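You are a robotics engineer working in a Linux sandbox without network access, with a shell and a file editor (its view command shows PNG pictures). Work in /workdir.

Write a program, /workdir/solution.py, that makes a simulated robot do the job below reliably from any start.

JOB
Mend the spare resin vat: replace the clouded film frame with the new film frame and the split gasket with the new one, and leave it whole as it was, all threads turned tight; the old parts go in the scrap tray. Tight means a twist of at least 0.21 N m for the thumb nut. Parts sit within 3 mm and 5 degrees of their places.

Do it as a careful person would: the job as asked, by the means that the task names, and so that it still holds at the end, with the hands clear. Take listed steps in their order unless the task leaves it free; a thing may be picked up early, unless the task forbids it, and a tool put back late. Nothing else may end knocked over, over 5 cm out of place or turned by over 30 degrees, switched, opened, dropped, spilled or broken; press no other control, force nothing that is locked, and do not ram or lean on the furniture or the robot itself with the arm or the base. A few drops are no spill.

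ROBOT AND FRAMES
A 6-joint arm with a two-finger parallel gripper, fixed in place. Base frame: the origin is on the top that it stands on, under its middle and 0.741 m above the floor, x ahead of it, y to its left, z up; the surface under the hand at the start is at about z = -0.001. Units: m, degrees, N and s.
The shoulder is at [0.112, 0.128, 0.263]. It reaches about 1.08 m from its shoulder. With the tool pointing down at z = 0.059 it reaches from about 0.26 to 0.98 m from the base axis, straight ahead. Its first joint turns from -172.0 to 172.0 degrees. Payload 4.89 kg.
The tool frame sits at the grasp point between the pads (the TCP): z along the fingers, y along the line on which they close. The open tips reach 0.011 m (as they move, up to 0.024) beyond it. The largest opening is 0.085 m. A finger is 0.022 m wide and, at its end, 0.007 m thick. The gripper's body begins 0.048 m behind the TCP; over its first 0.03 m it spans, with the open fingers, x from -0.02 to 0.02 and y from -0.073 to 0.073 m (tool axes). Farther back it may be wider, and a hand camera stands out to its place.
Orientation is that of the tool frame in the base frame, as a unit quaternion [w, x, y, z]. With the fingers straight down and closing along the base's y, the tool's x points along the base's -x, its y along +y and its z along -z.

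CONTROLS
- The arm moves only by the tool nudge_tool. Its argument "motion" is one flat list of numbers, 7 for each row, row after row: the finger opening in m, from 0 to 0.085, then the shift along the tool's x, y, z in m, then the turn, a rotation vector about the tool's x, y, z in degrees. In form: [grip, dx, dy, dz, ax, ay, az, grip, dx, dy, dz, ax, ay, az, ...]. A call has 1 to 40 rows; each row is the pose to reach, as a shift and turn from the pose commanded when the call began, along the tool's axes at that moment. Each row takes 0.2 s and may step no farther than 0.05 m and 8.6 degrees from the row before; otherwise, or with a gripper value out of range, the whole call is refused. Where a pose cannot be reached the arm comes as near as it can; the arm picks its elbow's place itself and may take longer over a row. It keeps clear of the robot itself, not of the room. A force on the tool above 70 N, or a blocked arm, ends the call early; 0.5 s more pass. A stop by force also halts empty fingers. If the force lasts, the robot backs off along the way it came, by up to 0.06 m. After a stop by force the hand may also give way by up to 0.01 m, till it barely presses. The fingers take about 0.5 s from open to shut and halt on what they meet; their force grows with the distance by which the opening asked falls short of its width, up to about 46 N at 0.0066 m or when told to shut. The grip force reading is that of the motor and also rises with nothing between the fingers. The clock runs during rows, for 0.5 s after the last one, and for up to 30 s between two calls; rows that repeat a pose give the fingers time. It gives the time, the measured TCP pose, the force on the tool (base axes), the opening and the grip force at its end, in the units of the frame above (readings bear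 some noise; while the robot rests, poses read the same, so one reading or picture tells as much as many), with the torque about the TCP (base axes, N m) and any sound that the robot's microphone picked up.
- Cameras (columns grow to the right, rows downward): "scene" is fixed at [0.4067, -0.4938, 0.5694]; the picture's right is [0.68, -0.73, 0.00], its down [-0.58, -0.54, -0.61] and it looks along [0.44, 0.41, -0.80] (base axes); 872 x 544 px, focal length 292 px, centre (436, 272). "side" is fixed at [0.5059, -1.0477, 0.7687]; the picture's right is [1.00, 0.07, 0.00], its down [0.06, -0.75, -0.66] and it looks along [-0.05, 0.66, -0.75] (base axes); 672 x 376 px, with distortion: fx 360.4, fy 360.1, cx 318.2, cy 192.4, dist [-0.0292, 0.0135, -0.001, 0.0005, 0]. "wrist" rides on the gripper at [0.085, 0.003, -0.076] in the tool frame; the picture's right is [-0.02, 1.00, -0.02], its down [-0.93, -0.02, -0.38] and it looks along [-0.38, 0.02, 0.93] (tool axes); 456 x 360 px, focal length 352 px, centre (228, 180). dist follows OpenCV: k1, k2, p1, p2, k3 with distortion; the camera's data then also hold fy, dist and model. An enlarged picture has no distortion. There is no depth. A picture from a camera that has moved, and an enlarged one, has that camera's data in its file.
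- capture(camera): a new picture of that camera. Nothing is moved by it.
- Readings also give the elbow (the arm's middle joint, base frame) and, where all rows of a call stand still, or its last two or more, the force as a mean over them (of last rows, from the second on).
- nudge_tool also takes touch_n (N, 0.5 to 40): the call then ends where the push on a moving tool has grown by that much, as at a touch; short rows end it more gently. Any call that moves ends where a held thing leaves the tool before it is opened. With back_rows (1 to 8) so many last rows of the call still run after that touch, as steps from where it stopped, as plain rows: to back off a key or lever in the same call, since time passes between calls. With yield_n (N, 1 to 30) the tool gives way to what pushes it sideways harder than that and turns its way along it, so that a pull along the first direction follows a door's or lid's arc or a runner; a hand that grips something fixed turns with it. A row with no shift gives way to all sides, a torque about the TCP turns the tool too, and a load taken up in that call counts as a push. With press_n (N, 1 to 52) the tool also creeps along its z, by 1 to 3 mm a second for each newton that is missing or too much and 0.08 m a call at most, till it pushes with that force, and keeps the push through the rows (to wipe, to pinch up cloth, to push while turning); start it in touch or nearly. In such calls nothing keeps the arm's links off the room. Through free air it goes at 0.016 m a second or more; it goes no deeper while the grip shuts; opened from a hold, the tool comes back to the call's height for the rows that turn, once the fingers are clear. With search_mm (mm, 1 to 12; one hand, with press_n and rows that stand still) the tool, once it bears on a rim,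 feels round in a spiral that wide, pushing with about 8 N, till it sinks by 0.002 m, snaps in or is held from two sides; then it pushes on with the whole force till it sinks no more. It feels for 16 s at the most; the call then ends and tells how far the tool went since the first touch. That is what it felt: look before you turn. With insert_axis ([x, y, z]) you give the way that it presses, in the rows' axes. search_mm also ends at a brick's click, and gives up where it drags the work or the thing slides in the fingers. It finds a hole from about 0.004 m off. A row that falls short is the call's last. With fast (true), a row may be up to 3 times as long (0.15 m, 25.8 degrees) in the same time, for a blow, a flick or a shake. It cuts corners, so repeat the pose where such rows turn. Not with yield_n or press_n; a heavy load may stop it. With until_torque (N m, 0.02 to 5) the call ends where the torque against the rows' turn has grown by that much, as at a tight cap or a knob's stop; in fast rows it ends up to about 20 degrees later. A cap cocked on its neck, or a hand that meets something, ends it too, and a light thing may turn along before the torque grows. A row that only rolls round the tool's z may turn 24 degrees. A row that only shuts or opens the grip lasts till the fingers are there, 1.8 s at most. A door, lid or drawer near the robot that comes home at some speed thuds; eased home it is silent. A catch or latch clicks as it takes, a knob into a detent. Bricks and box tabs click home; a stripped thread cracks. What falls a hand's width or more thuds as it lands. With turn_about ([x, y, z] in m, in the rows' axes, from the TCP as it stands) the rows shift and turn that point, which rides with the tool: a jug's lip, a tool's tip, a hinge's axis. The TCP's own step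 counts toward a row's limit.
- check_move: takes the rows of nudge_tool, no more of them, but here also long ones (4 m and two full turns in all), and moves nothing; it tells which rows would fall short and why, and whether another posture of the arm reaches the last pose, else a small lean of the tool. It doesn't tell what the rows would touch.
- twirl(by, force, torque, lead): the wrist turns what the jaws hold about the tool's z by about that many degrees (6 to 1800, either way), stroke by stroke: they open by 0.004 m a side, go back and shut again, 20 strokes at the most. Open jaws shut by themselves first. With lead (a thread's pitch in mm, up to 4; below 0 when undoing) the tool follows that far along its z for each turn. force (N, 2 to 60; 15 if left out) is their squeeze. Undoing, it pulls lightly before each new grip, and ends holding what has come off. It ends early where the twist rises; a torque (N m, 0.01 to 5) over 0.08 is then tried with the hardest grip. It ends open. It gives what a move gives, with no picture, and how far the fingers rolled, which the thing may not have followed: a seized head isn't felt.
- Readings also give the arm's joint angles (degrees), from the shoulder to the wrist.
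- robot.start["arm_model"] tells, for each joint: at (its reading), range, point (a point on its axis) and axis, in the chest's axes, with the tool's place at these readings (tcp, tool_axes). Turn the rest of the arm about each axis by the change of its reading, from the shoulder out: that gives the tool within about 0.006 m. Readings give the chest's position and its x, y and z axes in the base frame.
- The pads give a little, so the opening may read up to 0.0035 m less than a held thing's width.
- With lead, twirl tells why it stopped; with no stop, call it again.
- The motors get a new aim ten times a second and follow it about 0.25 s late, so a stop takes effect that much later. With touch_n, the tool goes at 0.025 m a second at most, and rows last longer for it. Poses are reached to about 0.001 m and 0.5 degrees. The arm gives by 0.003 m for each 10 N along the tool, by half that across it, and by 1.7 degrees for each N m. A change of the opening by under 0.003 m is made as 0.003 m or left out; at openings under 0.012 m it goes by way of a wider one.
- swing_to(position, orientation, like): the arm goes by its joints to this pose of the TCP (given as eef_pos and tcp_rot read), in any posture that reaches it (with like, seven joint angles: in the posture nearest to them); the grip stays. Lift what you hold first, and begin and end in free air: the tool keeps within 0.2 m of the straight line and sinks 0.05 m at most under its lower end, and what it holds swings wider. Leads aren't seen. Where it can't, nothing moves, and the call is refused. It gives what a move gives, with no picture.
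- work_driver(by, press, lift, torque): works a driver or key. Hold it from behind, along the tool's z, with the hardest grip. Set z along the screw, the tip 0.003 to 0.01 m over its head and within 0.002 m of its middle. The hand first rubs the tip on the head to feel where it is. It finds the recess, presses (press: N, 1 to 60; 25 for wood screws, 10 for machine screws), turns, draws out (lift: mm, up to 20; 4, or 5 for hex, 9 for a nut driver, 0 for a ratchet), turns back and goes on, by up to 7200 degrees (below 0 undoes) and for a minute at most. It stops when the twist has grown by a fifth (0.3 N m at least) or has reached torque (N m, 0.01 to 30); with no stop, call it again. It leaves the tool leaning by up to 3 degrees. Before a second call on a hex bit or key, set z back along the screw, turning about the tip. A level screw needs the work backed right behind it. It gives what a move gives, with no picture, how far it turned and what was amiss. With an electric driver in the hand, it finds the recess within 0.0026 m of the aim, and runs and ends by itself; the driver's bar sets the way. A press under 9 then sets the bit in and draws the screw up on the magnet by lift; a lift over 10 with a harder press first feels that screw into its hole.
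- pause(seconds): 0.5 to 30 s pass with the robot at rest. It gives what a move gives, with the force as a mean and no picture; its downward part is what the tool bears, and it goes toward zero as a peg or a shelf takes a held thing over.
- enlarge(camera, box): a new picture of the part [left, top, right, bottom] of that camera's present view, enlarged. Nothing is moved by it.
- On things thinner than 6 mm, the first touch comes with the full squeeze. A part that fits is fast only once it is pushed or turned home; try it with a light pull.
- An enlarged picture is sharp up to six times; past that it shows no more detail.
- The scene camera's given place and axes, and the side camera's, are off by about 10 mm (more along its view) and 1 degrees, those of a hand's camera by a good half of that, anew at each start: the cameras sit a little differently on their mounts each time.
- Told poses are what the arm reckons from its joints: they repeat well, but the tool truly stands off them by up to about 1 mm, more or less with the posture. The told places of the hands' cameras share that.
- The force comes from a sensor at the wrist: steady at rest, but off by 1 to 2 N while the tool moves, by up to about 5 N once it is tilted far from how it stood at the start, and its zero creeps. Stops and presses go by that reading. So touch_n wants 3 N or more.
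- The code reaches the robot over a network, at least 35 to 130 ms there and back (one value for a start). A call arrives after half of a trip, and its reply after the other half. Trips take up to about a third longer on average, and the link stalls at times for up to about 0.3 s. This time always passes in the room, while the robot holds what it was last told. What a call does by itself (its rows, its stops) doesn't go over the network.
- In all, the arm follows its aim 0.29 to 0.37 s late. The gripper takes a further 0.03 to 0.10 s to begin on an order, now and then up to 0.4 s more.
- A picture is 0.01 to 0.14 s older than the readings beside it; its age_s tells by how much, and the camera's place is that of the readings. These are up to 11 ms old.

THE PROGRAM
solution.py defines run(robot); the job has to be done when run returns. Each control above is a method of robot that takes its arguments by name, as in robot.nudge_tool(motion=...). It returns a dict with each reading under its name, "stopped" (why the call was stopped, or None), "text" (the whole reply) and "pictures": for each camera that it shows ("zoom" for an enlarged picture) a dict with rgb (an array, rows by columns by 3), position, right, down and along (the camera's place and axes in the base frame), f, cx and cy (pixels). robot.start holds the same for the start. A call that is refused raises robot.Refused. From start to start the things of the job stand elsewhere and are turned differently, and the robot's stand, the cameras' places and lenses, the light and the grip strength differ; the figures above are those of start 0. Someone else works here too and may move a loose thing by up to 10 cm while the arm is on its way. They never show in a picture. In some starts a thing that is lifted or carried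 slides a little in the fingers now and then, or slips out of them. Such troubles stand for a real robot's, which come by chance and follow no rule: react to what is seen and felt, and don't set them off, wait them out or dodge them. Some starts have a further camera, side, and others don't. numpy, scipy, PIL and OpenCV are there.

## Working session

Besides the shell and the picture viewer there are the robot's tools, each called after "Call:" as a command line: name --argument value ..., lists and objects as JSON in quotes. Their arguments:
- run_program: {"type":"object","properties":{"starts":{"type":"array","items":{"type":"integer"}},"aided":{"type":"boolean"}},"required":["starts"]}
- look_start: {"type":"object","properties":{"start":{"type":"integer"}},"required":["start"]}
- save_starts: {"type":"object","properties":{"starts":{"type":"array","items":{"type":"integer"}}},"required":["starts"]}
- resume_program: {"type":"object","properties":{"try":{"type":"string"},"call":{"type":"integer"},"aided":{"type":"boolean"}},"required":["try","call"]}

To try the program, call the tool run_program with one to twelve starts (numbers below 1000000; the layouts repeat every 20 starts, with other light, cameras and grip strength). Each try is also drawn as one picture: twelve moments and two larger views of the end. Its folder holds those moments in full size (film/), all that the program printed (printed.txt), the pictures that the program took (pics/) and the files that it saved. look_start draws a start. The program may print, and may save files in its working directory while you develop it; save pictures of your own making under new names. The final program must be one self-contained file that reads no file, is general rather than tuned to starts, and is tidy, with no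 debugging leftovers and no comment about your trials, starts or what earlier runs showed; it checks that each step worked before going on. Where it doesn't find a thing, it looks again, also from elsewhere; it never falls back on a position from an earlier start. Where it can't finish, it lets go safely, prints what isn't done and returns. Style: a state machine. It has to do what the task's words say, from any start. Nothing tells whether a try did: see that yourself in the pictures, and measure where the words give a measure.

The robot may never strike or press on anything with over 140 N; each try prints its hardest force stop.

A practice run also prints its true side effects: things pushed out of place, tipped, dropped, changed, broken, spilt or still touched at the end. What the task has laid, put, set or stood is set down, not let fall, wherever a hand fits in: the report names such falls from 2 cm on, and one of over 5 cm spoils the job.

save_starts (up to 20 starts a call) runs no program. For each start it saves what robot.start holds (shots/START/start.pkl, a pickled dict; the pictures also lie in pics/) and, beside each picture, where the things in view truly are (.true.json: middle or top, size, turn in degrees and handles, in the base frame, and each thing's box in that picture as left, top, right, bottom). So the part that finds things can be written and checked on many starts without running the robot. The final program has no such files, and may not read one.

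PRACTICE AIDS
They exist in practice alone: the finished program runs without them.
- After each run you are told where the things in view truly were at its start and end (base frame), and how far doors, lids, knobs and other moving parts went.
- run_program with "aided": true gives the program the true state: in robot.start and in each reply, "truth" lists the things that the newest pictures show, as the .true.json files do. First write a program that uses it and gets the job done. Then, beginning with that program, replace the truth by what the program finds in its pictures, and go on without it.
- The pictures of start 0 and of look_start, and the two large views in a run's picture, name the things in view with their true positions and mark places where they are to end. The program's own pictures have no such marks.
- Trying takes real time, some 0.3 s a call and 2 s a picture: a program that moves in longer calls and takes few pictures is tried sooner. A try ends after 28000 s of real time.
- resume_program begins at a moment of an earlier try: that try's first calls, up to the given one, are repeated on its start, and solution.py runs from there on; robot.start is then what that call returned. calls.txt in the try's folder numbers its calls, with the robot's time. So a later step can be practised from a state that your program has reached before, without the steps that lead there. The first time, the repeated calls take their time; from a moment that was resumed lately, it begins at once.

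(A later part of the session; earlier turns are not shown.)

```bash
cd /workdir && ls && cat src/a_geometry.py && cat src/b_arm.py
```

```text
dev.py
lib0.py
mont.py
pics
py
runs
shots
solution.py
src
start0
tmp
"""Mend the spare resin vat: swap its film frame and gasket and close it up again.

The job is a state machine (class Job). It moves through Arm and sees through View, spot and
fit. Poses are 4 x 4 matrices in the base frame; lengths are in metres and angles in degrees.
"""
import itertools
from dataclasses import dataclass, field

import cv2
import numpy as np
from scipy import ndimage
from scipy.spatial import cKDTree
from scipy.spatial.transform import Rotation

UP = np.array([0.0, 0.0, 1.0])


class Setback(Exception):
    """A step did not work, and may be tried again."""


class Impasse(Exception):
    """The job cannot go on."""


# ---------------------------------------------------------------------------- geometry

def pose(place=(0, 0, 0), turn=(0, 0, 0)):
    """The pose with this origin and this rotation vector."""
    result = np.eye(4)
    result[:3, :3] = Rotation.from_rotvec(turn, degrees=True).as_matrix()
    result[:3, 3] = place
    return result


def level(place, yaw):
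    return pose(place, (0, 0, yaw))


def raised(frame, height):
    return pose(UP * height) @ frame


def apply(frame, points):
    return np.asarray(points) @ frame[:3, :3].T + frame[:3, 3]


def turn_of(frame):
    return Rotation.from_matrix(frame[:3, :3]).as_rotvec(degrees=True)


def yaw_of(frame):
    return np.degrees(np.arctan2(frame[1, 0], frame[0, 0]))


def tilt_of(frame):
    return np.degrees(np.arccos(np.clip(frame[2, 2], -1, 1)))


def wrap(angle, period=360):
    return (angle + period / 2) % period - period / 2


def unit(vector):
    return vector / np.linalg.norm(vector, axis=-1, keepdims=True)


def apart(one, other):
    """The level distance between two poses."""
    return np.linalg.norm(one[:2, 3] - other[:2, 3])


inverse = np.linalg.inv
HAND_DOWN = pose(turn=(180, 0, 0))


# ---------------------------------------------------------------------------- arm

SHOULDER = np.array([0.06, 0.0, 0.263])
UPPER_ARM, FOREARM, WRIST_OFFSET, WRIST_LINK, HAND_LENGTH = 0.425, 0.392, 0.134, 0.1, 0.242
ROLL_LIMIT = 168
WIDE_OPEN = 0.085
FINGERTIP = 0.0245
HAND_BALLS = np.array([  # x, y, z in the tool frame, and radius
    (0, 0.03, -0.035, 0.022), (0, -0.03, -0.035, 0.022), (0, 0.04, -0.07, 0.03),
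    (0, -0.04, -0.07, 0.03), (0, 0, -0.11, 0.045), (0, 0, -0.17, 0.045),
    (0.095, 0, -0.095, 0.035), (-0.055, 0, -0.13, 0.03), (0, 0, 0.005, 0.012)])


class Posture:
    """How the arm stands, elbow up, when the tool is at a pose."""

    def __init__(self, tool):
        self.tool = tool
        along = tool[:3, 2]
        self.wrist = tool[:3, 3] - HAND_LENGTH * along
        x, y, _ = self.wrist - SHOULDER
        swing = np.arctan2(y, x) - np.arcsin(min(1, WRIST_OFFSET / np.hypot(x, y)))
        self.left = np.array([-np.sin(swing), np.cos(swing), 0])
        back = unit(np.cross(self.left, along))
        self.knuckle = self.wrist + WRIST_LINK * back
        self.forearm_end = self.knuckle - WRIST_OFFSET * self.left
        self.stretch = np.linalg.norm(self.forearm_end - SHOULDER)
        self.swing = np.degrees(swing)
        self.roll = np.degrees(np.arctan2(np.cross(back, tool[:3, 0]) @ along, back @ tool[:3, 0]))

    @property
    def possible(self):
        ahead = np.cross(self.left, UP) @ (self.forearm_end - SHOULDER)
        return 0.125 < self.stretch < 0.808 and ahead > 0.09 and abs(self.roll) < ROLL_LIMIT + 3

    def clearance(self, obstacles):
        """The least gap between hand, wrist or forearm and a tree of obstacle points."""
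        line = unit(self.forearm_end - SHOULDER)
        out = (UPPER_ARM ** 2 - FOREARM ** 2 + self.stretch ** 2) / (2 * self.stretch)
        rise = np.sqrt(max(0, UPPER_ARM ** 2 - out ** 2))
        elbow = SHOULDER + out * line + rise * np.cross(line, self.left)
        links = np.vstack([np.linspace(elbow, self.forearm_end, 9),
                           np.linspace(self.forearm_end, self.knuckle, 4), self.wrist])
        centres = np.vstack([apply(self.tool, HAND_BALLS[:, :3]), links])
        radii = np.append(HAND_BALLS[:, 3], np.full(len(links), 0.06))
        return np.min(obstacles.query(centres)[0] - radii)


def line(start, goal, step=0.04, turn_step=8):
    """Poses on the straight way from start to goal."""
    shift, turn = goal[:3, 3] - start[:3, 3], turn_of(inverse(start) @ goal)
    count = int(max(np.linalg.norm(shift) / step, np.linalg.norm(turn) / turn_step)) + 1
    return [pose(shift * t) @ start @ pose(turn=turn * t) for t in np.arange(1, count + 1) / count]


def arc(start, goal, step=0.04, turn_step=7.5):
    """Poses on a way round the robot's axis on which the wrist's roll stays in its range."""
    first, last = Posture(start), Posture(goal)
    change = goal @ inverse(start)
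    rough = (last.swing - last.roll) - (first.swing - first.roll)
    twist = np.degrees(np.arctan2(change[1, 0] - change[0, 1], change[0, 0] + change[1, 1]))
    twist = rough + wrap(twist - rough)
    lean = turn_of(level((0, 0, 0), -twist) @ change)
    ends = [frame[:3, 3] - SHOULDER for frame in (start, goal)]
    a, b = [np.array([np.hypot(x, y), np.arctan2(y, x), z]) for x, y, z in ends]
    length = np.linalg.norm((b - a) * (1, max(a[0], b[0]), 1))
    count = int(max(length / step, np.hypot(twist, np.linalg.norm(lean)) / turn_step)) + 1
    way = []
    for t in np.arange(1, count + 1) / count:
        radius, bearing, z = a + t * (b - a)
        frame = level((0, 0, 0), t * twist) @ pose(turn=t * lean) @ start
        frame[:3, 3] = SHOULDER + (radius * np.cos(bearing), radius * np.sin(bearing), z)
        way.append(frame)
    return way


class Arm:
    """Moves the tool through poses of the base frame and keeps the latest reading."""

    def __init__(self, robot):
        self.robot = robot
        self.reading = robot.start
        self.aim = self.pose
        self.opening = min(WIDE_OPEN, robot.start["width"])

    @property
    def pose(self):
        w, x, y, z = self.reading["tcp_rot"]
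        return pose(self.reading["eef_pos"], Rotation.from_quat([x, y, z, w]).as_rotvec(degrees=True))

    @property
    def width(self):
        return self.reading["width"]

    @property
    def roll(self):
        return self.reading["joint angles"][-1]

    def rows(self, poses):
        rows, before = [], np.zeros(3)
        for frame in poses:
            step = inverse(self.aim) @ frame
            turn = turn_of(step)
            if np.linalg.norm(turn - before) > 180:
                turn -= 360 * unit(turn)
            rows += [self.opening, *step[:3, 3], *turn]
            before = turn
        return [float(value) for value in rows]

    def can_follow(self, poses):
        return not self.robot.check_move(motion=self.rows(poses)).get("would fall short")

    def follow(self, poses, **options):
        """Go through the poses. Returns why the arm stopped early, or None."""
        for first in range(0, len(poses), 22):
            part = poses[first:first + 22]
            self.reading = self.robot.nudge_tool(motion=self.rows(part), **options)
            miss = inverse(part[-1]) @ self.pose
            if self.reading["stopped"] or "press_n" in options:
                self.aim = self.pose
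                return self.reading["stopped"]
            trust = 0.3 if np.linalg.norm(self.reading["contact_force"]) < 2 else 0
            self.aim = part[-1] @ pose(trust * miss[:3, 3], trust * turn_of(miss))
        return None

    def go(self, goal, step=0.04, **options):
        return self.follow(line(self.aim, goal, step), **options)

    def grip(self, opening):
        self.opening = opening
        self.follow([self.aim])
        return self.width

    def force(self):
        """The mean force on the tool at rest."""
        self.reading = self.robot.pause(seconds=0.5)
        return np.array(self.reading.get("mean force", self.reading["contact_force"]))
```

```bash
cd /workdir && cat src/c_vision.py && cat dev.py
```

```text
# ---------------------------------------------------------------------------- shapes

@dataclass
class Solid:
    """An upright box, or a disc if it has one half size only, with an optional window."""
    half: tuple
    heights: tuple
    centre: tuple = (0, 0)
    window: tuple = ()

    def depth(self, xy):
        """How far points lie inside the outline; negative outside."""
        xy = xy - np.array(self.centre)

        def inside(half):
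            if len(half) == 1:
                return half[0] - np.linalg.norm(xy, axis=-1)
            return np.min(np.array(half) - np.abs(xy), axis=-1)
        return np.minimum(inside(self.half), -inside(self.window)) if self.window else inside(self.half)

    def outline(self):
        """Rows of x, y and the outward normal along the outline."""
        rows = []
        for half, sign in ((self.half, 1), (self.window, -1)):
            if len(half) == 1:
                for angle in np.radians(np.arange(0, 360, 12 if half[0] > 0.006 else 45)):
                    normal = np.array([np.cos(angle), np.sin(angle)])
                    rows.append((*(normal * half[0] + self.centre), *(sign * normal)))
            elif half:
                for normal in np.array([(1, 0), (-1, 0), (0, 1), (0, -1)]):
                    along = normal[::-1] * half
                    count = min(24, int(np.linalg.norm(along) / 0.002))
                    for t in (2 * np.arange(count) + 1 - count) / (count + 0.5):
                        rows.append((*(normal * half + t * along + self.centre), *(sign * normal)))
        return np.array(rows)


@dataclass
class Shape:
    """A thing at its nominal size, with its origin in the middle of its underside."""
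    colour: str
    solids: list

    def __post_init__(self):
        rows = np.vstack([np.insert(solid.outline(), 2, z, axis=1)
                          for solid in self.solids for z in solid.heights])
        self.points = rows[:, :3]
        self.normals = np.insert(rows[:, 3:], 2, 0, axis=1)
        self.half = np.abs(self.points[:, :2]).max(axis=0)
        self.face = self.solids[0].heights[1]
        self.round = len(self.solids[0].half) == 1

    def depth(self, xy):
        return np.max([solid.depth(xy) for solid in self.solids], axis=0)

    def silhouette(self, eye):
        """Which edge points have only background beside them, seen from a point."""
        beside = self.points + 0.00005 * self.normals
        slope = (eye - beside)[:, :2] / (eye - beside)[:, 2:]
        seen = np.ones(len(beside), bool)
        for solid in self.solids:
            rise = np.linspace(*solid.heights, 7)[:, None, None] - beside[:, 2:]
            seen &= np.all(solid.depth(beside[:, :2] + rise * slope) < 0, axis=0)
        return seen


PLATE_HALF, WINDOW_HALF, PLATE_THICKNESS = (0.1015, 0.0515), (0.0615, 0.0375), 0.0027
TAB_Y, TAB_HEIGHT, GASKET_TAB_X = 0.056, 0.021, 0.039
STUD_X, STUD_TOP, CARRIER_TOP, BODY_HEIGHT, WALL_Y = 0.089, 0.061, 0.01, 0.033, 0.0415
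FEET = np.array([(x, y, 0) for x in (0.095, -0.095) for y in (0.049, -0.049)])


def plate(colour, tab_x):
    tabs = [Solid((0.014, 0.0025), (0, TAB_HEIGHT), (side * tab_x, side * TAB_Y)) for side in (1, -1)]
    return Shape(colour, [Solid(PLATE_HALF, (0, PLATE_THICKNESS), window=WINDOW_HALF)] + tabs)


NEW_FRAME, OLD_FRAME = plate("blue", 0), plate("grey", 0)
NEW_GASKET, OLD_GASKET = plate("red", GASKET_TAB_X), plate("dark", GASKET_TAB_X)
COVER = Shape("red", [Solid((0.069, 0.045), (0.006, 0.009)), Solid((0.019, 0.007), (0.009, 0.026))])
NUT = Shape("yellow", [Solid((0.013,), (0.006, 0.018))])
BODY = Shape("dark", [Solid((0.069, 0.045), (0, BODY_HEIGHT), window=WINDOW_HALF)]
             + [Solid((0.0163, 0.0125), (0, BODY_HEIGHT), (side * 0.0852, 0)) for side in (1, -1)])
CARRIER = Shape("grey", [Solid((0.1055, 0.0605), (0.004, CARRIER_TOP), window=WINDOW_HALF)]
                + [Solid((0.003,), (CARRIER_TOP, STUD_TOP), (side * STUD_X, 0)) for side in (1, -1)])
TRAY = Shape("green", [Solid((0.128, 0.157), (0, 0.028))])


# ---------------------------------------------------------------------------- vision

CONTRAST = {"red": (1, -1, 0), "yellow": (0.3, 0.7, -1), "blue": (-1, 0, 1),
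            "green": (-0.5, 1, -0.5), "dark": (-0.5, -0.3, -0.2), "grey": (-0.33, -0.34, -0.33)}


class View:
    """A picture, balanced so that the table top is white, with the pose of its camera."""

    def __init__(self, picture):
        self.lens = np.array([[picture["f"], 0, picture["cx"] - 0.5],
                              [0, picture.get("fy", picture["f"]), picture["cy"] - 0.5], [0, 0, 1]])
        self.frame = np.eye(4)
        self.frame[:3] = np.array([picture[key] for key in ("right", "down", "along", "position")]).T
        rgb = np.asarray(picture["rgb"], np.float32)
        if picture.get("dist") is not None:
            rgb = cv2.undistort(rgb, self.lens, np.asarray(picture["dist"], float))
        paleness = rgb.min(axis=2)
        pale = paleness >= 0.8 * np.percentile(paleness, 93)
        self.rgb = rgb / np.maximum(np.median(rgb[pale], axis=0), 1)
        self.valid = np.ones(paleness.shape, np.float32)

    def project(self, points, frame=None):
        rays = apply(inverse(self.frame if frame is None else frame), points) @ self.lens.T
        return np.where(rays[..., 2:] > 0.01, rays[..., :2] / np.maximum(rays[..., 2:], 0.01), -1e4)

    def hide(self, points, mask=None):
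        """Blank the part of a mask, by default the valid area, that these points span."""
        hull = cv2.convexHull(np.round(self.project(points)).astype(np.int32))
        cv2.fillConvexPoly(self.valid if mask is None else mask, hull, 0)

    def contrast(self, colour):
        return self.rgb @ np.array(CONTRAST[colour], np.float32)

    def mask(self, colour):
        r, g, b = np.moveaxis(cv2.GaussianBlur(self.rgb, (0, 0), 0.7), 2, 0)
        high, low = np.maximum(r, np.maximum(g, b)), np.minimum(r, np.minimum(g, b))
        return self.valid * {
            "red": lambda: (r - g > 0.22) & (r > 1.35 * g) | (r - g > 0.13) & (low > 0.7),
            "yellow": lambda: (g - b > 0.25) & (g > 1.5 * b) & (r > 0.95 * g) & (r < 1.5 * g),
            "blue": lambda: np.clip((b - r - 0.15) / 0.2, 0, 1),
            "green": lambda: (g - r > 0.05) & (g - b > 0.06) & (g > 1.2 * low),
            "dark": lambda: (low < 0.45) & (high - low < 0.45),
            "table": lambda: (low > 0.5) & (high < 1.2 * low)}[colour]()


def sample(image, pixels):
    pixels = pixels.astype(np.float32)
    return cv2.remap(image, pixels[..., 0], pixels[..., 1], cv2.INTER_LINEAR)


def grid(centre, radius, cell):
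    """A level square of points round a centre; rows run along y and columns along x."""
    steps = cell * np.arange(-int(radius / cell), int(radius / cell) + 1)
    return np.stack(np.meshgrid(steps, steps, [0.0]), axis=-1)[:, :, 0] + centre


def edge_field(image, knee):
    """Two layers that hold the direction of each edge, whichever side is the brighter."""
    dy, dx = np.gradient(cv2.GaussianBlur(image, (0, 0), 0.7))
    power = dx * dx + dy * dy + knee ** 2
    return [(dx * dx - dy * dy) / power, 2 * dx * dy / power]


def overhead(views, places, colour, others=()):
    """Layers that tell what the views show at these places; other things' points are left out."""
    total, count = 0, 1e-3
    for view in views:
        pixels, valid = view.project(places), view.valid.copy()
        for points in others:
            view.hide(points, valid)
        valid = sample(valid, pixels)
        if colour == "grey":
            valid = cv2.erode(valid, np.ones((7, 7)))
            layers = edge_field(sample(view.contrast(colour), pixels), 0.02)
        else:
            layers = [sample(view.mask(colour), pixels)]
        total, count = total + valid * np.array(layers), count + valid
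    return total / count


def spot(shape, scale, views, centre, radius, others=()):
    """Likely level poses of a shape at the centre's height: (score, pose), the best first."""
    cell = 0.002 if shape.round or shape.colour == "grey" else 0.004
    places = grid(centre, radius + scale * shape.half.max(), cell)
    layers = overhead(views, places + UP * scale * shape.face, shape.colour, others)
    patch = grid(np.zeros(3), scale * np.linalg.norm(shape.half) + 0.025, cell)
    yaws = [0] if shape.round else np.arange(0, 180, 2 if shape.colour == "grey" else 4)
    best, best_yaw = np.zeros(places.shape[:2]), np.zeros(places.shape[:2])
    for yaw in yaws:
        depth = shape.depth(apply(level((0, 0, 0), -yaw), patch)[..., :2] / scale)
        inside = np.clip(0.5 + depth / cell, 0, 1)
        if shape.colour == "grey":
            kernels = edge_field(inside, 0.15)
            kernels = np.array(kernels) / np.hypot(*kernels).sum()
        else:
            border = (depth < -0.004) & (depth > -0.02)
            kernels = [inside / inside.sum() - border / border.sum()]
        score = sum(cv2.filter2D(layer, -1, kernel.astype(np.float32), borderType=0)
                    for layer, kernel in zip(layers, kernels))
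        best_yaw[score > best] = yaw
        best = np.maximum(best, score)
    peaks = (best > 0.15) & (best == ndimage.maximum_filter(best, int(2 * shape.half.min() / cell)))
    found = [(best[at], level(places[at], best_yaw[at])) for at in zip(*np.nonzero(peaks))]
    return sorted(found, key=lambda candidate: -candidate[0])[:4]


def match_edges(shape, scale, frame, view, camera, reach):
    """Pair silhouette points with the best edge within reach pixels across the outline."""
    seen = shape.silhouette(apply(inverse(frame), camera[:3, 3]) / scale)
    points, normals = shape.points[seen], shape.normals[seen]

    def pixel(offset):
        return view.project(apply(frame, scale * (points + 0.001 * offset)), camera)
    at = pixel(0)
    along = unit(pixel(np.cross(UP, normals)) - at + 1e-9)
    across = along[:, ::-1] * (-1, 1)
    steps = np.arange(-reach - 1.5, reach + 1.6, 0.5)
    track = at[:, None] + steps[:, None] * across[:, None]
    image = view.contrast(shape.colour)
    profile = np.mean([sample(image, track + k * along[:, None]) for k in (-2, -1, 0, 1, 2)], axis=0)
    fall = profile[:, :-4] + profile[:, 1:-3] - profile[:, 3:-1] - profile[:, 4:]
    steps = steps[2:-2]
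    if shape.colour == "grey":
        fall = np.abs(fall)
    before, middle, after = fall[:, :-2], fall[:, 1:-1], fall[:, 2:]
    merit = middle * (middle >= before) * (middle >= after) / (1 + (steps[1:-1] / reach) ** 2)
    pick = np.arange(len(at)), merit.argmax(axis=1)
    bend = np.maximum(2 * middle[pick] - before[pick] - after[pick], 1e-6)
    offset = steps[1:-1][pick[1]] + 0.25 * (after[pick] - before[pick]) / bend
    good = (merit[pick] > 0.07) & (sample(view.valid, track).min(axis=1) > 0.99)
    return points[good], (at + offset[:, None] * across)[good], across[good], len(at)


def fit(shape, scale, frame, views, free=(), reaches=(10, 6, 3, 2)):
    """Pull a shape's outline onto the edges in the views.

    Its level place and yaw always move; free may add "height", "tilt", "scale", and "mount" for
    the error in the cameras' pose. Returns the pose, the scale, that error, and the share of the
    outline which lies on edges.
    """
    tilt, mount = 5 * ("tilt" in free), "mount" in free
    spread = np.array([0.02, 0.02, 0.01 * ("height" in free), tilt, tilt, 10 * (not shape.round),
                       0.05 * ("scale" in free)] + [0.006 * mount] * 3 + [0.8 * mount] * 3)

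    def unpack(state):
        change = state * spread
        return (pose(change[:3]) @ frame @ pose(turn=change[3:6]), scale + change[6],
                pose(change[7:10], change[10:]))

    def misses(state):
        place, size, error = unpack(state)
        return np.concatenate([
            np.sum((view.project(apply(place, size * points), view.frame @ error) - edges) * across, 1)
            for view, (points, edges, across, _) in zip(views, matches)])

    state, active = np.zeros(len(spread)), np.eye(len(spread))[spread > 0]
    for reach in reaches:
        place, size, error = unpack(state)
        matches = [match_edges(shape, size, place, view, view.frame @ error, reach) for view in views]
        for tolerance in (reach, reach / 2, reach / 4, reach / 4):
            miss = misses(state)
            slope = np.array([(misses(state + 1e-4 * axis) - miss) / 1e-4 for axis in active])
            weighted = slope / (1 + (miss / tolerance) ** 2)
            state -= active.T @ np.linalg.solve(weighted @ slope.T + np.eye(len(active)),
                                                weighted @ miss + active @ state)
    support = np.sum(np.abs(misses(state)) < 1.2) / max(1, sum(match[3] for match in matches))
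    return (*unpack(state), support)
import json,glob,os,sys,pickle,time
exec(''.join(open(f).read() for f in sorted(glob.glob('/workdir/src/*.py'))))
from PIL import Image
np.set_printoptions(suppress=True,precision=4,linewidth=200)
def load(f):
    p=json.load(open(f[:-4]+'.json')); p['rgb']=np.array(Image.open(f).convert('RGB')); v=View(p); v.file=f; v.raw=p['rgb']; return v
def layout(n):
    T={}
    for d in glob.glob('/workdir/shots/*'):
        if int(d.split('/')[-1])%20!=n%20: continue
        for f in glob.glob(d+'/pics/*.true.json'):
            for t in json.load(open(f))['things']:
                if 'centre' in t or t['name'] not in T: T[t['name']]=t
                if t['name']=='thumb nut': T.setdefault('nuts',set()).add(tuple(t['centre']))
    return T
def draw(v,items,k=3,crop=True):
    im=cv2.resize(v.raw,None,fx=k,fy=k,interpolation=cv2.INTER_CUBIC); allp=[]
    for shape,s,fr in items:
        seen=shape.silhouette(apply(inverse(fr),v.frame[:3,3])/s)
        for p in v.project(apply(fr,s*shape.points[seen])):
            q=(p+.5)*k-.5; cv2.circle(im,tuple(int(round(x)) for x in q),1,(0,255,0),-1); allp.append(q)
    if crop and allp:
        a=np.maximum(np.min(allp,0)-20,0).astype(int); b=(np.max(allp,0)+20).astype(int); im=im[a[1]:b[1],a[0]:b[0]]
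    return im
def sheet(ims,cols,out='/workdir/tmp/m.png'):
    w=max(i.shape[1] for i in ims); h=max(i.shape[0] for i in ims); M=np.zeros((h*((len(ims)+cols-1)//cols),w*cols,3),np.uint8)
    for k,i in enumerate(ims): M[k//cols*h:k//cols*h+i.shape[0],k%cols*w:k%cols*w+i.shape[1]]=i if i.ndim==3 else i[...,None]
    Image.fromarray(M).save(out)
def hide_fingers(v):
    # nominal mount, for offline use
    M=np.eye(4); M[:3]=np.array([[-0.02,1,-0.02],[-0.93,-0.02,-0.38],[-0.38,0.02,0.93],[0.085,0.003,-0.076]]).T
    tool=v.frame@inverse(M)
    for sd in(1,-1): v.hide(apply(tool,list(itertools.product((-.03,.022),(sd*.033,sd*.09),(-.03,.018)))))
    return v
def sides(shape,s,f,vs,reach=4):
    "median outward residual in mm for each straight run of the outline"
    D={}
    for v in vs:
        pts,edges,across,_=match_edges(shape,s,f,v,v.frame,reach)
        idx=cKDTree(shape.points).query(pts)[1]; nr=shape.normals[idx]
        p0=v.project(apply(f,s*pts)); g=np.sum((v.project(apply(f,s*(pts+.001*nr)))-p0)*across,1)
        for p,n,r in zip(pts,nr,np.sum((edges-p0)*across,1)/g):
            key=('r',round(float(p[2]*1000),1)) if shape.round or 0.01<abs(n[0])<.99 else ('xy'[int(abs(n[1])>.5)],round(float(p@n*1000),1),round(float(p[2]*1000),1))
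            D.setdefault(key,[]).append(r)
    return {k:(round(float(np.median(r)),2),len(r)) for k,r in sorted(D.items()) if len(r)>9}
def true_s(T): return (T['new gasket']['size'][0]+T['vat carrier']['size'][0]+T['dust cover']['size'][0]+T['vat carrier']['size'][1]+T['new gasket']['size'][1])/(.203+.2107+.1376+.1207+.117)
```

```bash
cd /workdir && cat tmp/collect.py && cat tmp/t5.py && cat lib0.py && cat py && ls runs
```

```text
def run(robot):
    arm=Arm(robot); T={}
    for t in robot.start['truth']:
        if 'centre' in t or t['name'] not in T: T[t['name']]=t
    w=robot.start['pictures']['wrist']; cam=np.eye(4); cam[:3]=np.array([w['right'],w['down'],w['along'],w['position']]).T; mount=inverse(arm.pose)@cam
    def rolled(p,j6):
        f=pose(p)@HAND_DOWN; return f@pose(turn=(0,0,j6-Posture(f).roll))
    def aimed(target,f,dist,side=0):
        f=f.copy(); f[:3,3]=target-f[:3,:3]@apply(mount,(side*dist,-0.1*dist,dist)); return f
    c=np.array(T['dust cover']['centre']); arm.opening=0.085
    arm.go(raised(arm.aim,0.42-arm.aim[2,3]))
    d=(c-SHOULDER)*[1,1,0]; p=SHOULDER*[1,1,0]+unit(d)*np.clip(np.linalg.norm(d),0.45,0.7)+UP*0.45
    arm.follow(arc(arm.aim,rolled(p,-165)))
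    for j in range(-165,166,30):
        arm.follow(line(arm.aim,rolled(p,j),turn_step=7.9)); robot.capture(camera='wrist')
    robot.capture(camera='scene'); robot.capture(camera='side')
    out=[]
    for j,lean,dist,side in ((165,0,.46,.38),(165,0,.46,-.38),(90,28,.23,0),(75,0,.23,0),(0,12,.46,.38),(0,12,.46,-.38),(-90,28,.23,0),(-105,0,.23,0)):
        g=rolled(c,j)
        for _ in range(3): g=aimed(c,rolled(g[:3,3],j)@pose(turn=(0,lean,0)),dist,side)
        for _ in range(8):
            P=Posture(g)
            if P.stretch>.79: g=pose(-unit(d)*.015)@g
            elif not P.possible or P.stretch<.2: g=pose(unit(d)*.015)@g
        P=Posture(g)
        ok=P.possible and arm.can_follow(arc(arm.aim,g,0.1,30)); out.append((bool(P.possible),ok))
        if ok:
            arm.follow(arc(arm.aim,g)+[g]); robot.capture(camera='wrist')
    for n in ('new film frame','new gasket'):
        t=T[n]; c=np.array(t['centre'])
        cands=[aimed(c,level(c,t['yaw']+k)@HAND_DOWN@pose(turn=(0,l,0)),0.28) for l in (0,15,-10,28) for k in (90,270,0,180)]
        for i,g in enumerate(cands):
            if Posture(g).possible and arm.can_follow(arc(arm.aim,g,0.1,30)):
                arm.follow(arc(arm.aim,g)+[g]); robot.capture(camera='wrist'); out.append(i); break
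    open('log.txt','w').write(str(out)+'\n')
from dev import *
out={}
for d in sorted(glob.glob('runs/024*')):
    n=int(d.split('start')[1]); T=layout(n); vs=[hide_fingers(load(f)) for f in sorted(glob.glob(d+'/pics/*wrist.png'))[1:]]; s0=true_s(T)
    c=np.array(T['dust cover']['centre']); sc,f=spot(COVER,1.02,vs[:12],np.array([c[0]+.02,c[1],.042]),.1)[0]
    f,s,E,sup=fit(COVER,1.02,f,vs[:12:2]+vs[12:-2],('height','tilt','scale','mount'),(24,16,10,6,3,2))
    print(n,'err',((apply(f,(0,0,.013*s))-c)*1000).round(1),'yaw',round(wrap(yaw_of(f)-T['dust cover']['yaw'],180),1),'tilt',round(tilt_of(f),1),'s',round(s/s0,4),'E',(E[:3,3]*1000).round(1),turn_of(E).round(2),round(sup,2))
    for v in vs: v.frame=v.frame@E
    out[n]=(f,s,E); N=[]
    for c in sorted(T['nuts'])[::len(T['nuts'])-1]:
        c=np.array(c)-UP*.009; g=spot(NUT,s0,vs[12:-2],c,.03)[0][1]
        g,sn,_,sup=fit(NUT,s0,g,vs[12:-2],('height','scale')); N.append(g[:3,3]); print('  nut',((g[:3,3]-c)*1000).round(1),round(sn/s0,3),round(sup,2),'dz',round((g[2,3]-f[2,3])/s0*1000,1),end='')
    print('  s',round(np.linalg.norm(N[0]-N[1])/.178/s0,4))
    for name,sh in(('new gasket',NEW_GASKET),('new film frame',NEW_FRAME)):
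        c=np.array(T[name]['centre'])-UP*.0105*s0; g=spot(sh,s0,vs[:12],c,.1)[0][1]
        g,sg,_,sup=fit(sh,s0,g,vs[-2:]+vs[:12],('height','scale')); print('  ',name,((g[:3,3]-c)*1000).round(1),round(wrap(yaw_of(g)-T[name]['yaw'],180),1),round(sg/s0,4),round(sup,2),'dz',round((f[2,3]-g[2,3])/s0*1000,1),sides(sh,sg,g,vs[-2:]) if n in(10,13) else '')
pickle.dump(out,open('tmp/cal24.pkl','wb'))
import numpy as np, pickle, time
from scipy.spatial.transform import Rotation as Rot
def Rdown(yaw):
    "tool pointing down; yaw = heading of the tool's x (towards the camera), degrees"
    c,s=np.cos(np.radians(yaw)),np.sin(np.radians(yaw))
    return np.array([[c,s,0],[s,-c,0],[0,0,-1.]])
class Arm:
    def __init__(s,robot):
        s.r=robot; s.last=robot.start; s.grip=min(0.085,robot.start['width'])
    @property
    def p(s): return np.array(s.last['eef_pos'])
    @property
    def R(s): return Rot.from_quat(s.last['tcp_rot'],scalar_first=True).as_matrix()
    def go(s,p=None,R=None,grip=None,step=0.045,hold=0,**kw):
        p0,R0=s.p,s.R
        p=p0 if p is None else np.array(p,float); R=R0 if R is None else R
        if grip is not None: s.grip=grip
        d=R0.T@(p-p0); rv=np.degrees(Rot.from_matrix(R0.T@R).as_rotvec())
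        n=int(max(1,np.ceil(np.linalg.norm(d)/step),np.ceil(np.linalg.norm(rv)/8)))
        rows=[]
        for i in list(range(1,n+1))+[n]*hold: rows+=[s.grip,*(d*i/n),*(rv*i/n)]
        s.last=s.r.nudge_tool(motion=[float(x) for x in rows],**kw)
        return s.last
    def show(s,tag=''):
        l=s.last
        print(tag,l['clock'],l['eef_pos'],'F',l['contact_force'],'T',l['wrist_torque'],'w',l['width'],l['grip_force'],l['stopped'])
def thing(r,name,k=0): return [t for t in r['truth'] if t['name']==name][k]
def rows(a,rs,**kw):
    a.last=a.r.nudge_tool(motion=[float(x) for r in rs for x in r],**kw); a.grip=rs[-1][0]; return a.last
def roll(a,deg,grip,dz=0,step=24,hold=0,pre=0,**kw):
    n=int(max(1,np.ceil(abs(deg)/step)))
    return rows(a,[[grip,0,0,dz*i/n,0,0,deg*i/n] for i in [0]*pre+list(range(1,n+1))+[n]*hold],**kw)
def j6(a): return a.last['joint angles'][6]
def mf(a): return a.last.get('mean force')
def tr(r,*names): print('   TRUTH',[(t['name'],t.get('centre'),t['yaw'],t.get('tilt')) for t in r['truth'] if t['name'] in names])
def unscrew(a,robot):
    roll(a,168-j6(a),0.036)
    for k in range(16):
        t=time.time()
        rows(a,[[0.0,0,0,0,0,0,0]])
        d=-168-j6(a)
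        roll(a,d,0.0,dz=d/360*0.001,hold=2)
        a.show(f'{k} turned {j6(a)} {mf(a)}')
        rows(a,[[0,0,0,-0.002,0,0,0]]*3)
        f=mf(a)[2]
        if f>-1: break
        d=168-j6(a); n=int(np.ceil(d/24))
        try: rows(a,[[0.036,0,0,0.002,0,0,0]]+[[0.036,0,0,0.002,0,0,d*i/5] for i in range(1,6)],fast=True)
        except robot.Refused as e:
            print(e)
            rows(a,[[0.036,0,0,0.002,0,0,0]]+[[0.036,0,0,0.002,0,0,d*i/n] for i in range(1,n+1)])
        a.show(f'  back {j6(a)} {time.time()-t}')
def look(a,robot,pt,yaw,dist,tilt=0,zoom=None):
    R=Rdown(yaw)@Rot.from_euler('y',tilt,degrees=True).as_matrix()
    cam=np.array([0.085,0.003,-0.076]); al=np.array([-0.38,0.02,0.93])
    a.go(np.array(pt)-R@(cam+al*dist),R,hold=1)
    return robot.enlarge(camera='wrist',box=zoom) if zoom else robot.capture(camera='wrist')
def heading(yaw): return np.array([np.cos(np.radians(yaw)),np.sin(np.radians(yaw)),0])
Z=np.array([0,0,1.])
def j1at(c): return np.degrees(np.arctan2(c[1],c[0]-0.06)-np.arcsin(0.134/np.hypot(c[1],c[0]-0.06)))
def wrap(x): return (x+180)%360-180
def best(c,yaw): return yaw if abs(wrap(j1at(c)+180-yaw))<=90 else yaw+180
def travel(a,p,yaw,grip=None,h=0.3):
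    cur=np.degrees(np.arctan2(a.R[1,0],a.R[0,0]))
    a.go([a.p[0],a.p[1],h],Rdown(cur))
    want=wrap(j1at(p)+180-yaw); d=(j1at(p)-want)-(a.last['joint angles'][0]-j6(a))
    p0=a.p; q=np.array([p[0],p[1],h])
    a.go((p0+q)/2,Rdown(cur+d/2),grip); a.go(q,Rdown(yaw)); a.go(p)
def truths(r):
    T={}
    for t in r['truth']:
        if 'centre' in t or t['name'] not in T: T[t['name']]=t
    return T
def state(a,robot,tag,*names):
    D=truths(robot.capture(camera='side')); D.update(truths(robot.capture(camera='wrist')))
    print(tag,a.last['width'],a.last['contact_force'],*[(D[n]['centre'],D[n]['yaw'],D[n]['tilt']) for n in names if n in D],(a.last['stopped'] or '')[:30])
def zoom_at(robot,cam,pt,size):
    c=robot.start['pictures'][cam] if cam in robot.start.get('pictures',{}) else robot.capture(camera=cam)['pictures'][cam]
    d=np.array(pt)-c['position']; z=d@c['along']; x=c['cx']+c['f']*(d@c['right'])/z; y=c['cy']+c['f']*(d@c['down'])/z; h=c['f']*size/z/2
    H,W=c['rgb'].shape[:2]
    return robot.enlarge(camera=cam,box=[max(0,int(x-h)),max(0,int(y-h*.62)),min(W,int(x+h)),min(H,int(y+h*.62))])
#!/bin/bash
PYTHONPATH=$PYTHONPATH:/workdir exec python3 "$@"
003_start10
004_start10
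005_start10
006_start10
007_start10
008_start10
009_start0
009_start1
009_start11
009_start12
009_start15
009_start7
010_start0
010_start1
010_start12
010_start3
010_start4
010_start7
011_start0
012_start0
012_start1
012_start12
012_start20
012_start21
012_start3
012_start4
013_start10
014_start10
015_start10
016_start10
017_start10
017_start14
018_start15
018_start3
019_start1
019_start4
020_start4
021_start1
022_start1
022_start4
023_start11
023_start15
023_start2
023_start36
023_start7
023_start9
024_start10
024_start13
024_start27
024_start8
```

View /workdir/start0/pics/000_scene.png

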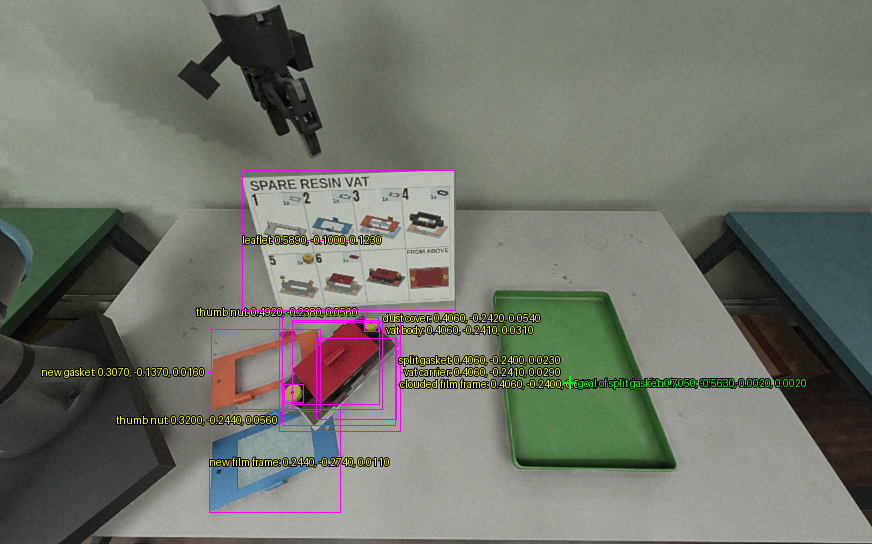

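```bash
cd /workdir && ls runs/013_start10 runs/013_start10/pics runs/007_start10/pics runs/008_start10/pics runs/024_start10 runs/024_start10/pics shots shots/10/pics && cat mont.py && cat shots/10/pics/*scene.true.json | head -c 3000
```

```text
runs/007_start10/pics:
086_zoom.json
086_zoom.png
146_wrist.json
146_wrist.png
151_wrist.json
151_wrist.png
159_wrist.json
159_wrist.png
160_zoom.json
160_zoom.png
168_wrist.json
168_wrist.png
170_wrist.json
170_wrist.png
172_wrist.json
172_wrist.png

runs/008_start10/pics:
167_wrist.json
167_wrist.png
170_wrist.json
170_wrist.png
194_wrist.json
194_wrist.png
202_wrist.json
202_wrist.png
205_wrist.json
205_wrist.png
212_wrist.json
212_wrist.png
219_wrist.json
219_wrist.png
222_wrist.json
222_wrist.png
224_zoom.json
224_zoom.png
226_wrist.json
226_wrist.png

runs/013_start10:
calls.txt
film
film.png
pics
printed.txt
solution.py

runs/013_start10/pics:
227_wrist.json
227_wrist.png
230_side.json
230_side.png
231_scene.json
231_scene.png
237_wrist.json
237_wrist.png
240_wrist.json
240_wrist.png
243_wrist.json
243_wrist.png
246_wrist.json
246_wrist.png
252_wrist.json
252_wrist.png
255_wrist.json
255_wrist.png
257_wrist.json
257_wrist.png
263_wrist.json
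263_wrist.png
271_wrist.json
271_wrist.png
274_wrist.json
274_wrist.png
279_wrist.json
279_wrist.png
290_wrist.json
290_wrist.png

runs/024_start10:
calls.txt
film
film.png
log.txt
pics
printed.txt
solution.py

runs/024_start10/pics:
000_scene.json
000_scene.png
000_side.json
000_side.png
000_wrist.json
000_wrist.png
006_wrist.json
006_wrist.png
008_wrist.json
008_wrist.png
011_wrist.json
011_wrist.png
013_wrist.json
013_wrist.png
015_wrist.json
015_wrist.png
017_wrist.json
017_wrist.png
020_wrist.json
020_wrist.png
022_wrist.json
022_wrist.png
024_wrist.json
024_wrist.png
027_wrist.json
027_wrist.png
029_wrist.json
029_wrist.png
031_wrist.json
031_wrist.png
032_scene.json
032_scene.png
033_side.json
033_side.png
036_wrist.json
036_wrist.png
040_wrist.json
040_wrist.png
043_wrist.json
043_wrist.png
047_wrist.json
047_wrist.png
050_wrist.json
050_wrist.png
054_wrist.json
054_wrist.png
057_wrist.json
057_wrist.png
061_wrist.json
061_wrist.png
066_wrist.json
066_wrist.png
069_wrist.json
069_wrist.png

shots:
0
1
10
11
12
13
14
15
17
18
19
2
20
21
23
27
29
3
31
32
35
36
4
47
5
51
55
56
6
7
8
9

shots/10/pics:
000_scene.json
000_scene.png
000_scene.true.json
000_side.json
000_side.png
000_side.true.json
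000_wrist.json
000_wrist.png
000_wrist.true.json
import sys
from PIL import Image, ImageDraw
import os
def mont(files,out,cols=3,scale=1.0):
    ims=[Image.open(f).convert('RGB') for f in files]
    w=int(max(i.width for i in ims)*scale); h=int(max(i.height for i in ims)*scale)
    rows=(len(ims)+cols-1)//cols
    M=Image.new('RGB',(w*cols,h*rows))
    for k,(i,f) in enumerate(zip(ims,files)):
        i=i.resize((int(i.width*scale),int(i.height*scale)),Image.LANCZOS)
        ImageDraw.Draw(i).text((3,3),os.path.basename(f)[:-4],fill='red',font_size=14)
        M.paste(i,((k%cols)*w,(k//cols)*h))
    M.save(out)
if __name__=='__main__':
    mont(sys.argv[4:],sys.argv[1],int(sys.argv[2]),float(sys.argv[3]))
{"time_s": 0.0, "things": [{"name": "vat carrier", "centre": [0.589, 0.155, 0.028], "size": [0.211, 0.121, 0.061], "yaw": 39.0, "tilt": 0, "foot_top_z": [-0.002, 0.058], "box": [301, 300, 428, 404]}, {"name": "new film frame", "centre": [0.348, 0.106, 0.008], "size": [0.203, 0.117, 0.021], "yaw": 25.0, "tilt": 0, "foot_top_z": [-0.002, 0.019], "box": [434, 304, 552, 380]}, {"name": "new gasket", "centre": [0.285, 0.242, 0.008], "size": [0.203, 0.117, 0.021], "yaw": 25.0, "tilt": 0, "foot_top_z": [-0.002, 0.019], "box": [459, 370, 592, 464]}, {"name": "vat body", "centre": [0.589, 0.155, 0.03], "size": [0.203, 0.092, 0.033], "yaw": 39.0, "tilt": 0, "foot_top_z": [0.014, 0.047], "box": [309, 306, 413, 384]}, {"name": "dust cover", "centre": [0.589, 0.155, 0.054], "size": [0.138, 0.09, 0.026], "yaw": 39.0, "tilt": 0, "foot_top_z": [0.041, 0.067], "box": [316, 303, 405, 377]}, {"name": "thumb nut", "centre": [0.52, 0.099, 0.056], "size": [0.026, 0.026, 0.018], "yaw": 39.0, "tilt": 0, "foot_top_z": [0.047, 0.065], "box": [396, 305, 410, 320]}, {"name": "thumb nut", "centre":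 [0.659, 0.211, 0.056], "size": [0.026, 0.026, 0.018], "yaw": -10.0, "tilt": 0, "foot_top_z": [0.047, 0.066], "box": [305, 351, 322, 368]}, {"name": "clouded film frame", "centre": [0.589, 0.155, 0.019], "size": [0.203, 0.117, 0.021], "yaw": 39.0, "tilt": 0, "foot_top_z": [0.008, 0.029], "box": [325, 319, 424, 398]}, {"name": "split gasket", "centre": [0.589, 0.155, 0.022], "size": [0.203, 0.117, 0.021], "yaw": 39.0, "tilt": 0, "foot_top_z": [0.011, 0.032], "box": [303, 303, 424, 397]}, {"name": "scrap tray", "top": [0.841, 0.317, 0.002], "size": [0.258, 0.277], "yaw": 11.0}]}
```

```bash
cd /workdir && python3 mont.py tmp/m.png 4 0.9 runs/007_start10/pics/*wrist.png runs/008_start10/pics/*wrist.png runs/013_start10/pics/227_wrist.png
```

```text
(no output)
```

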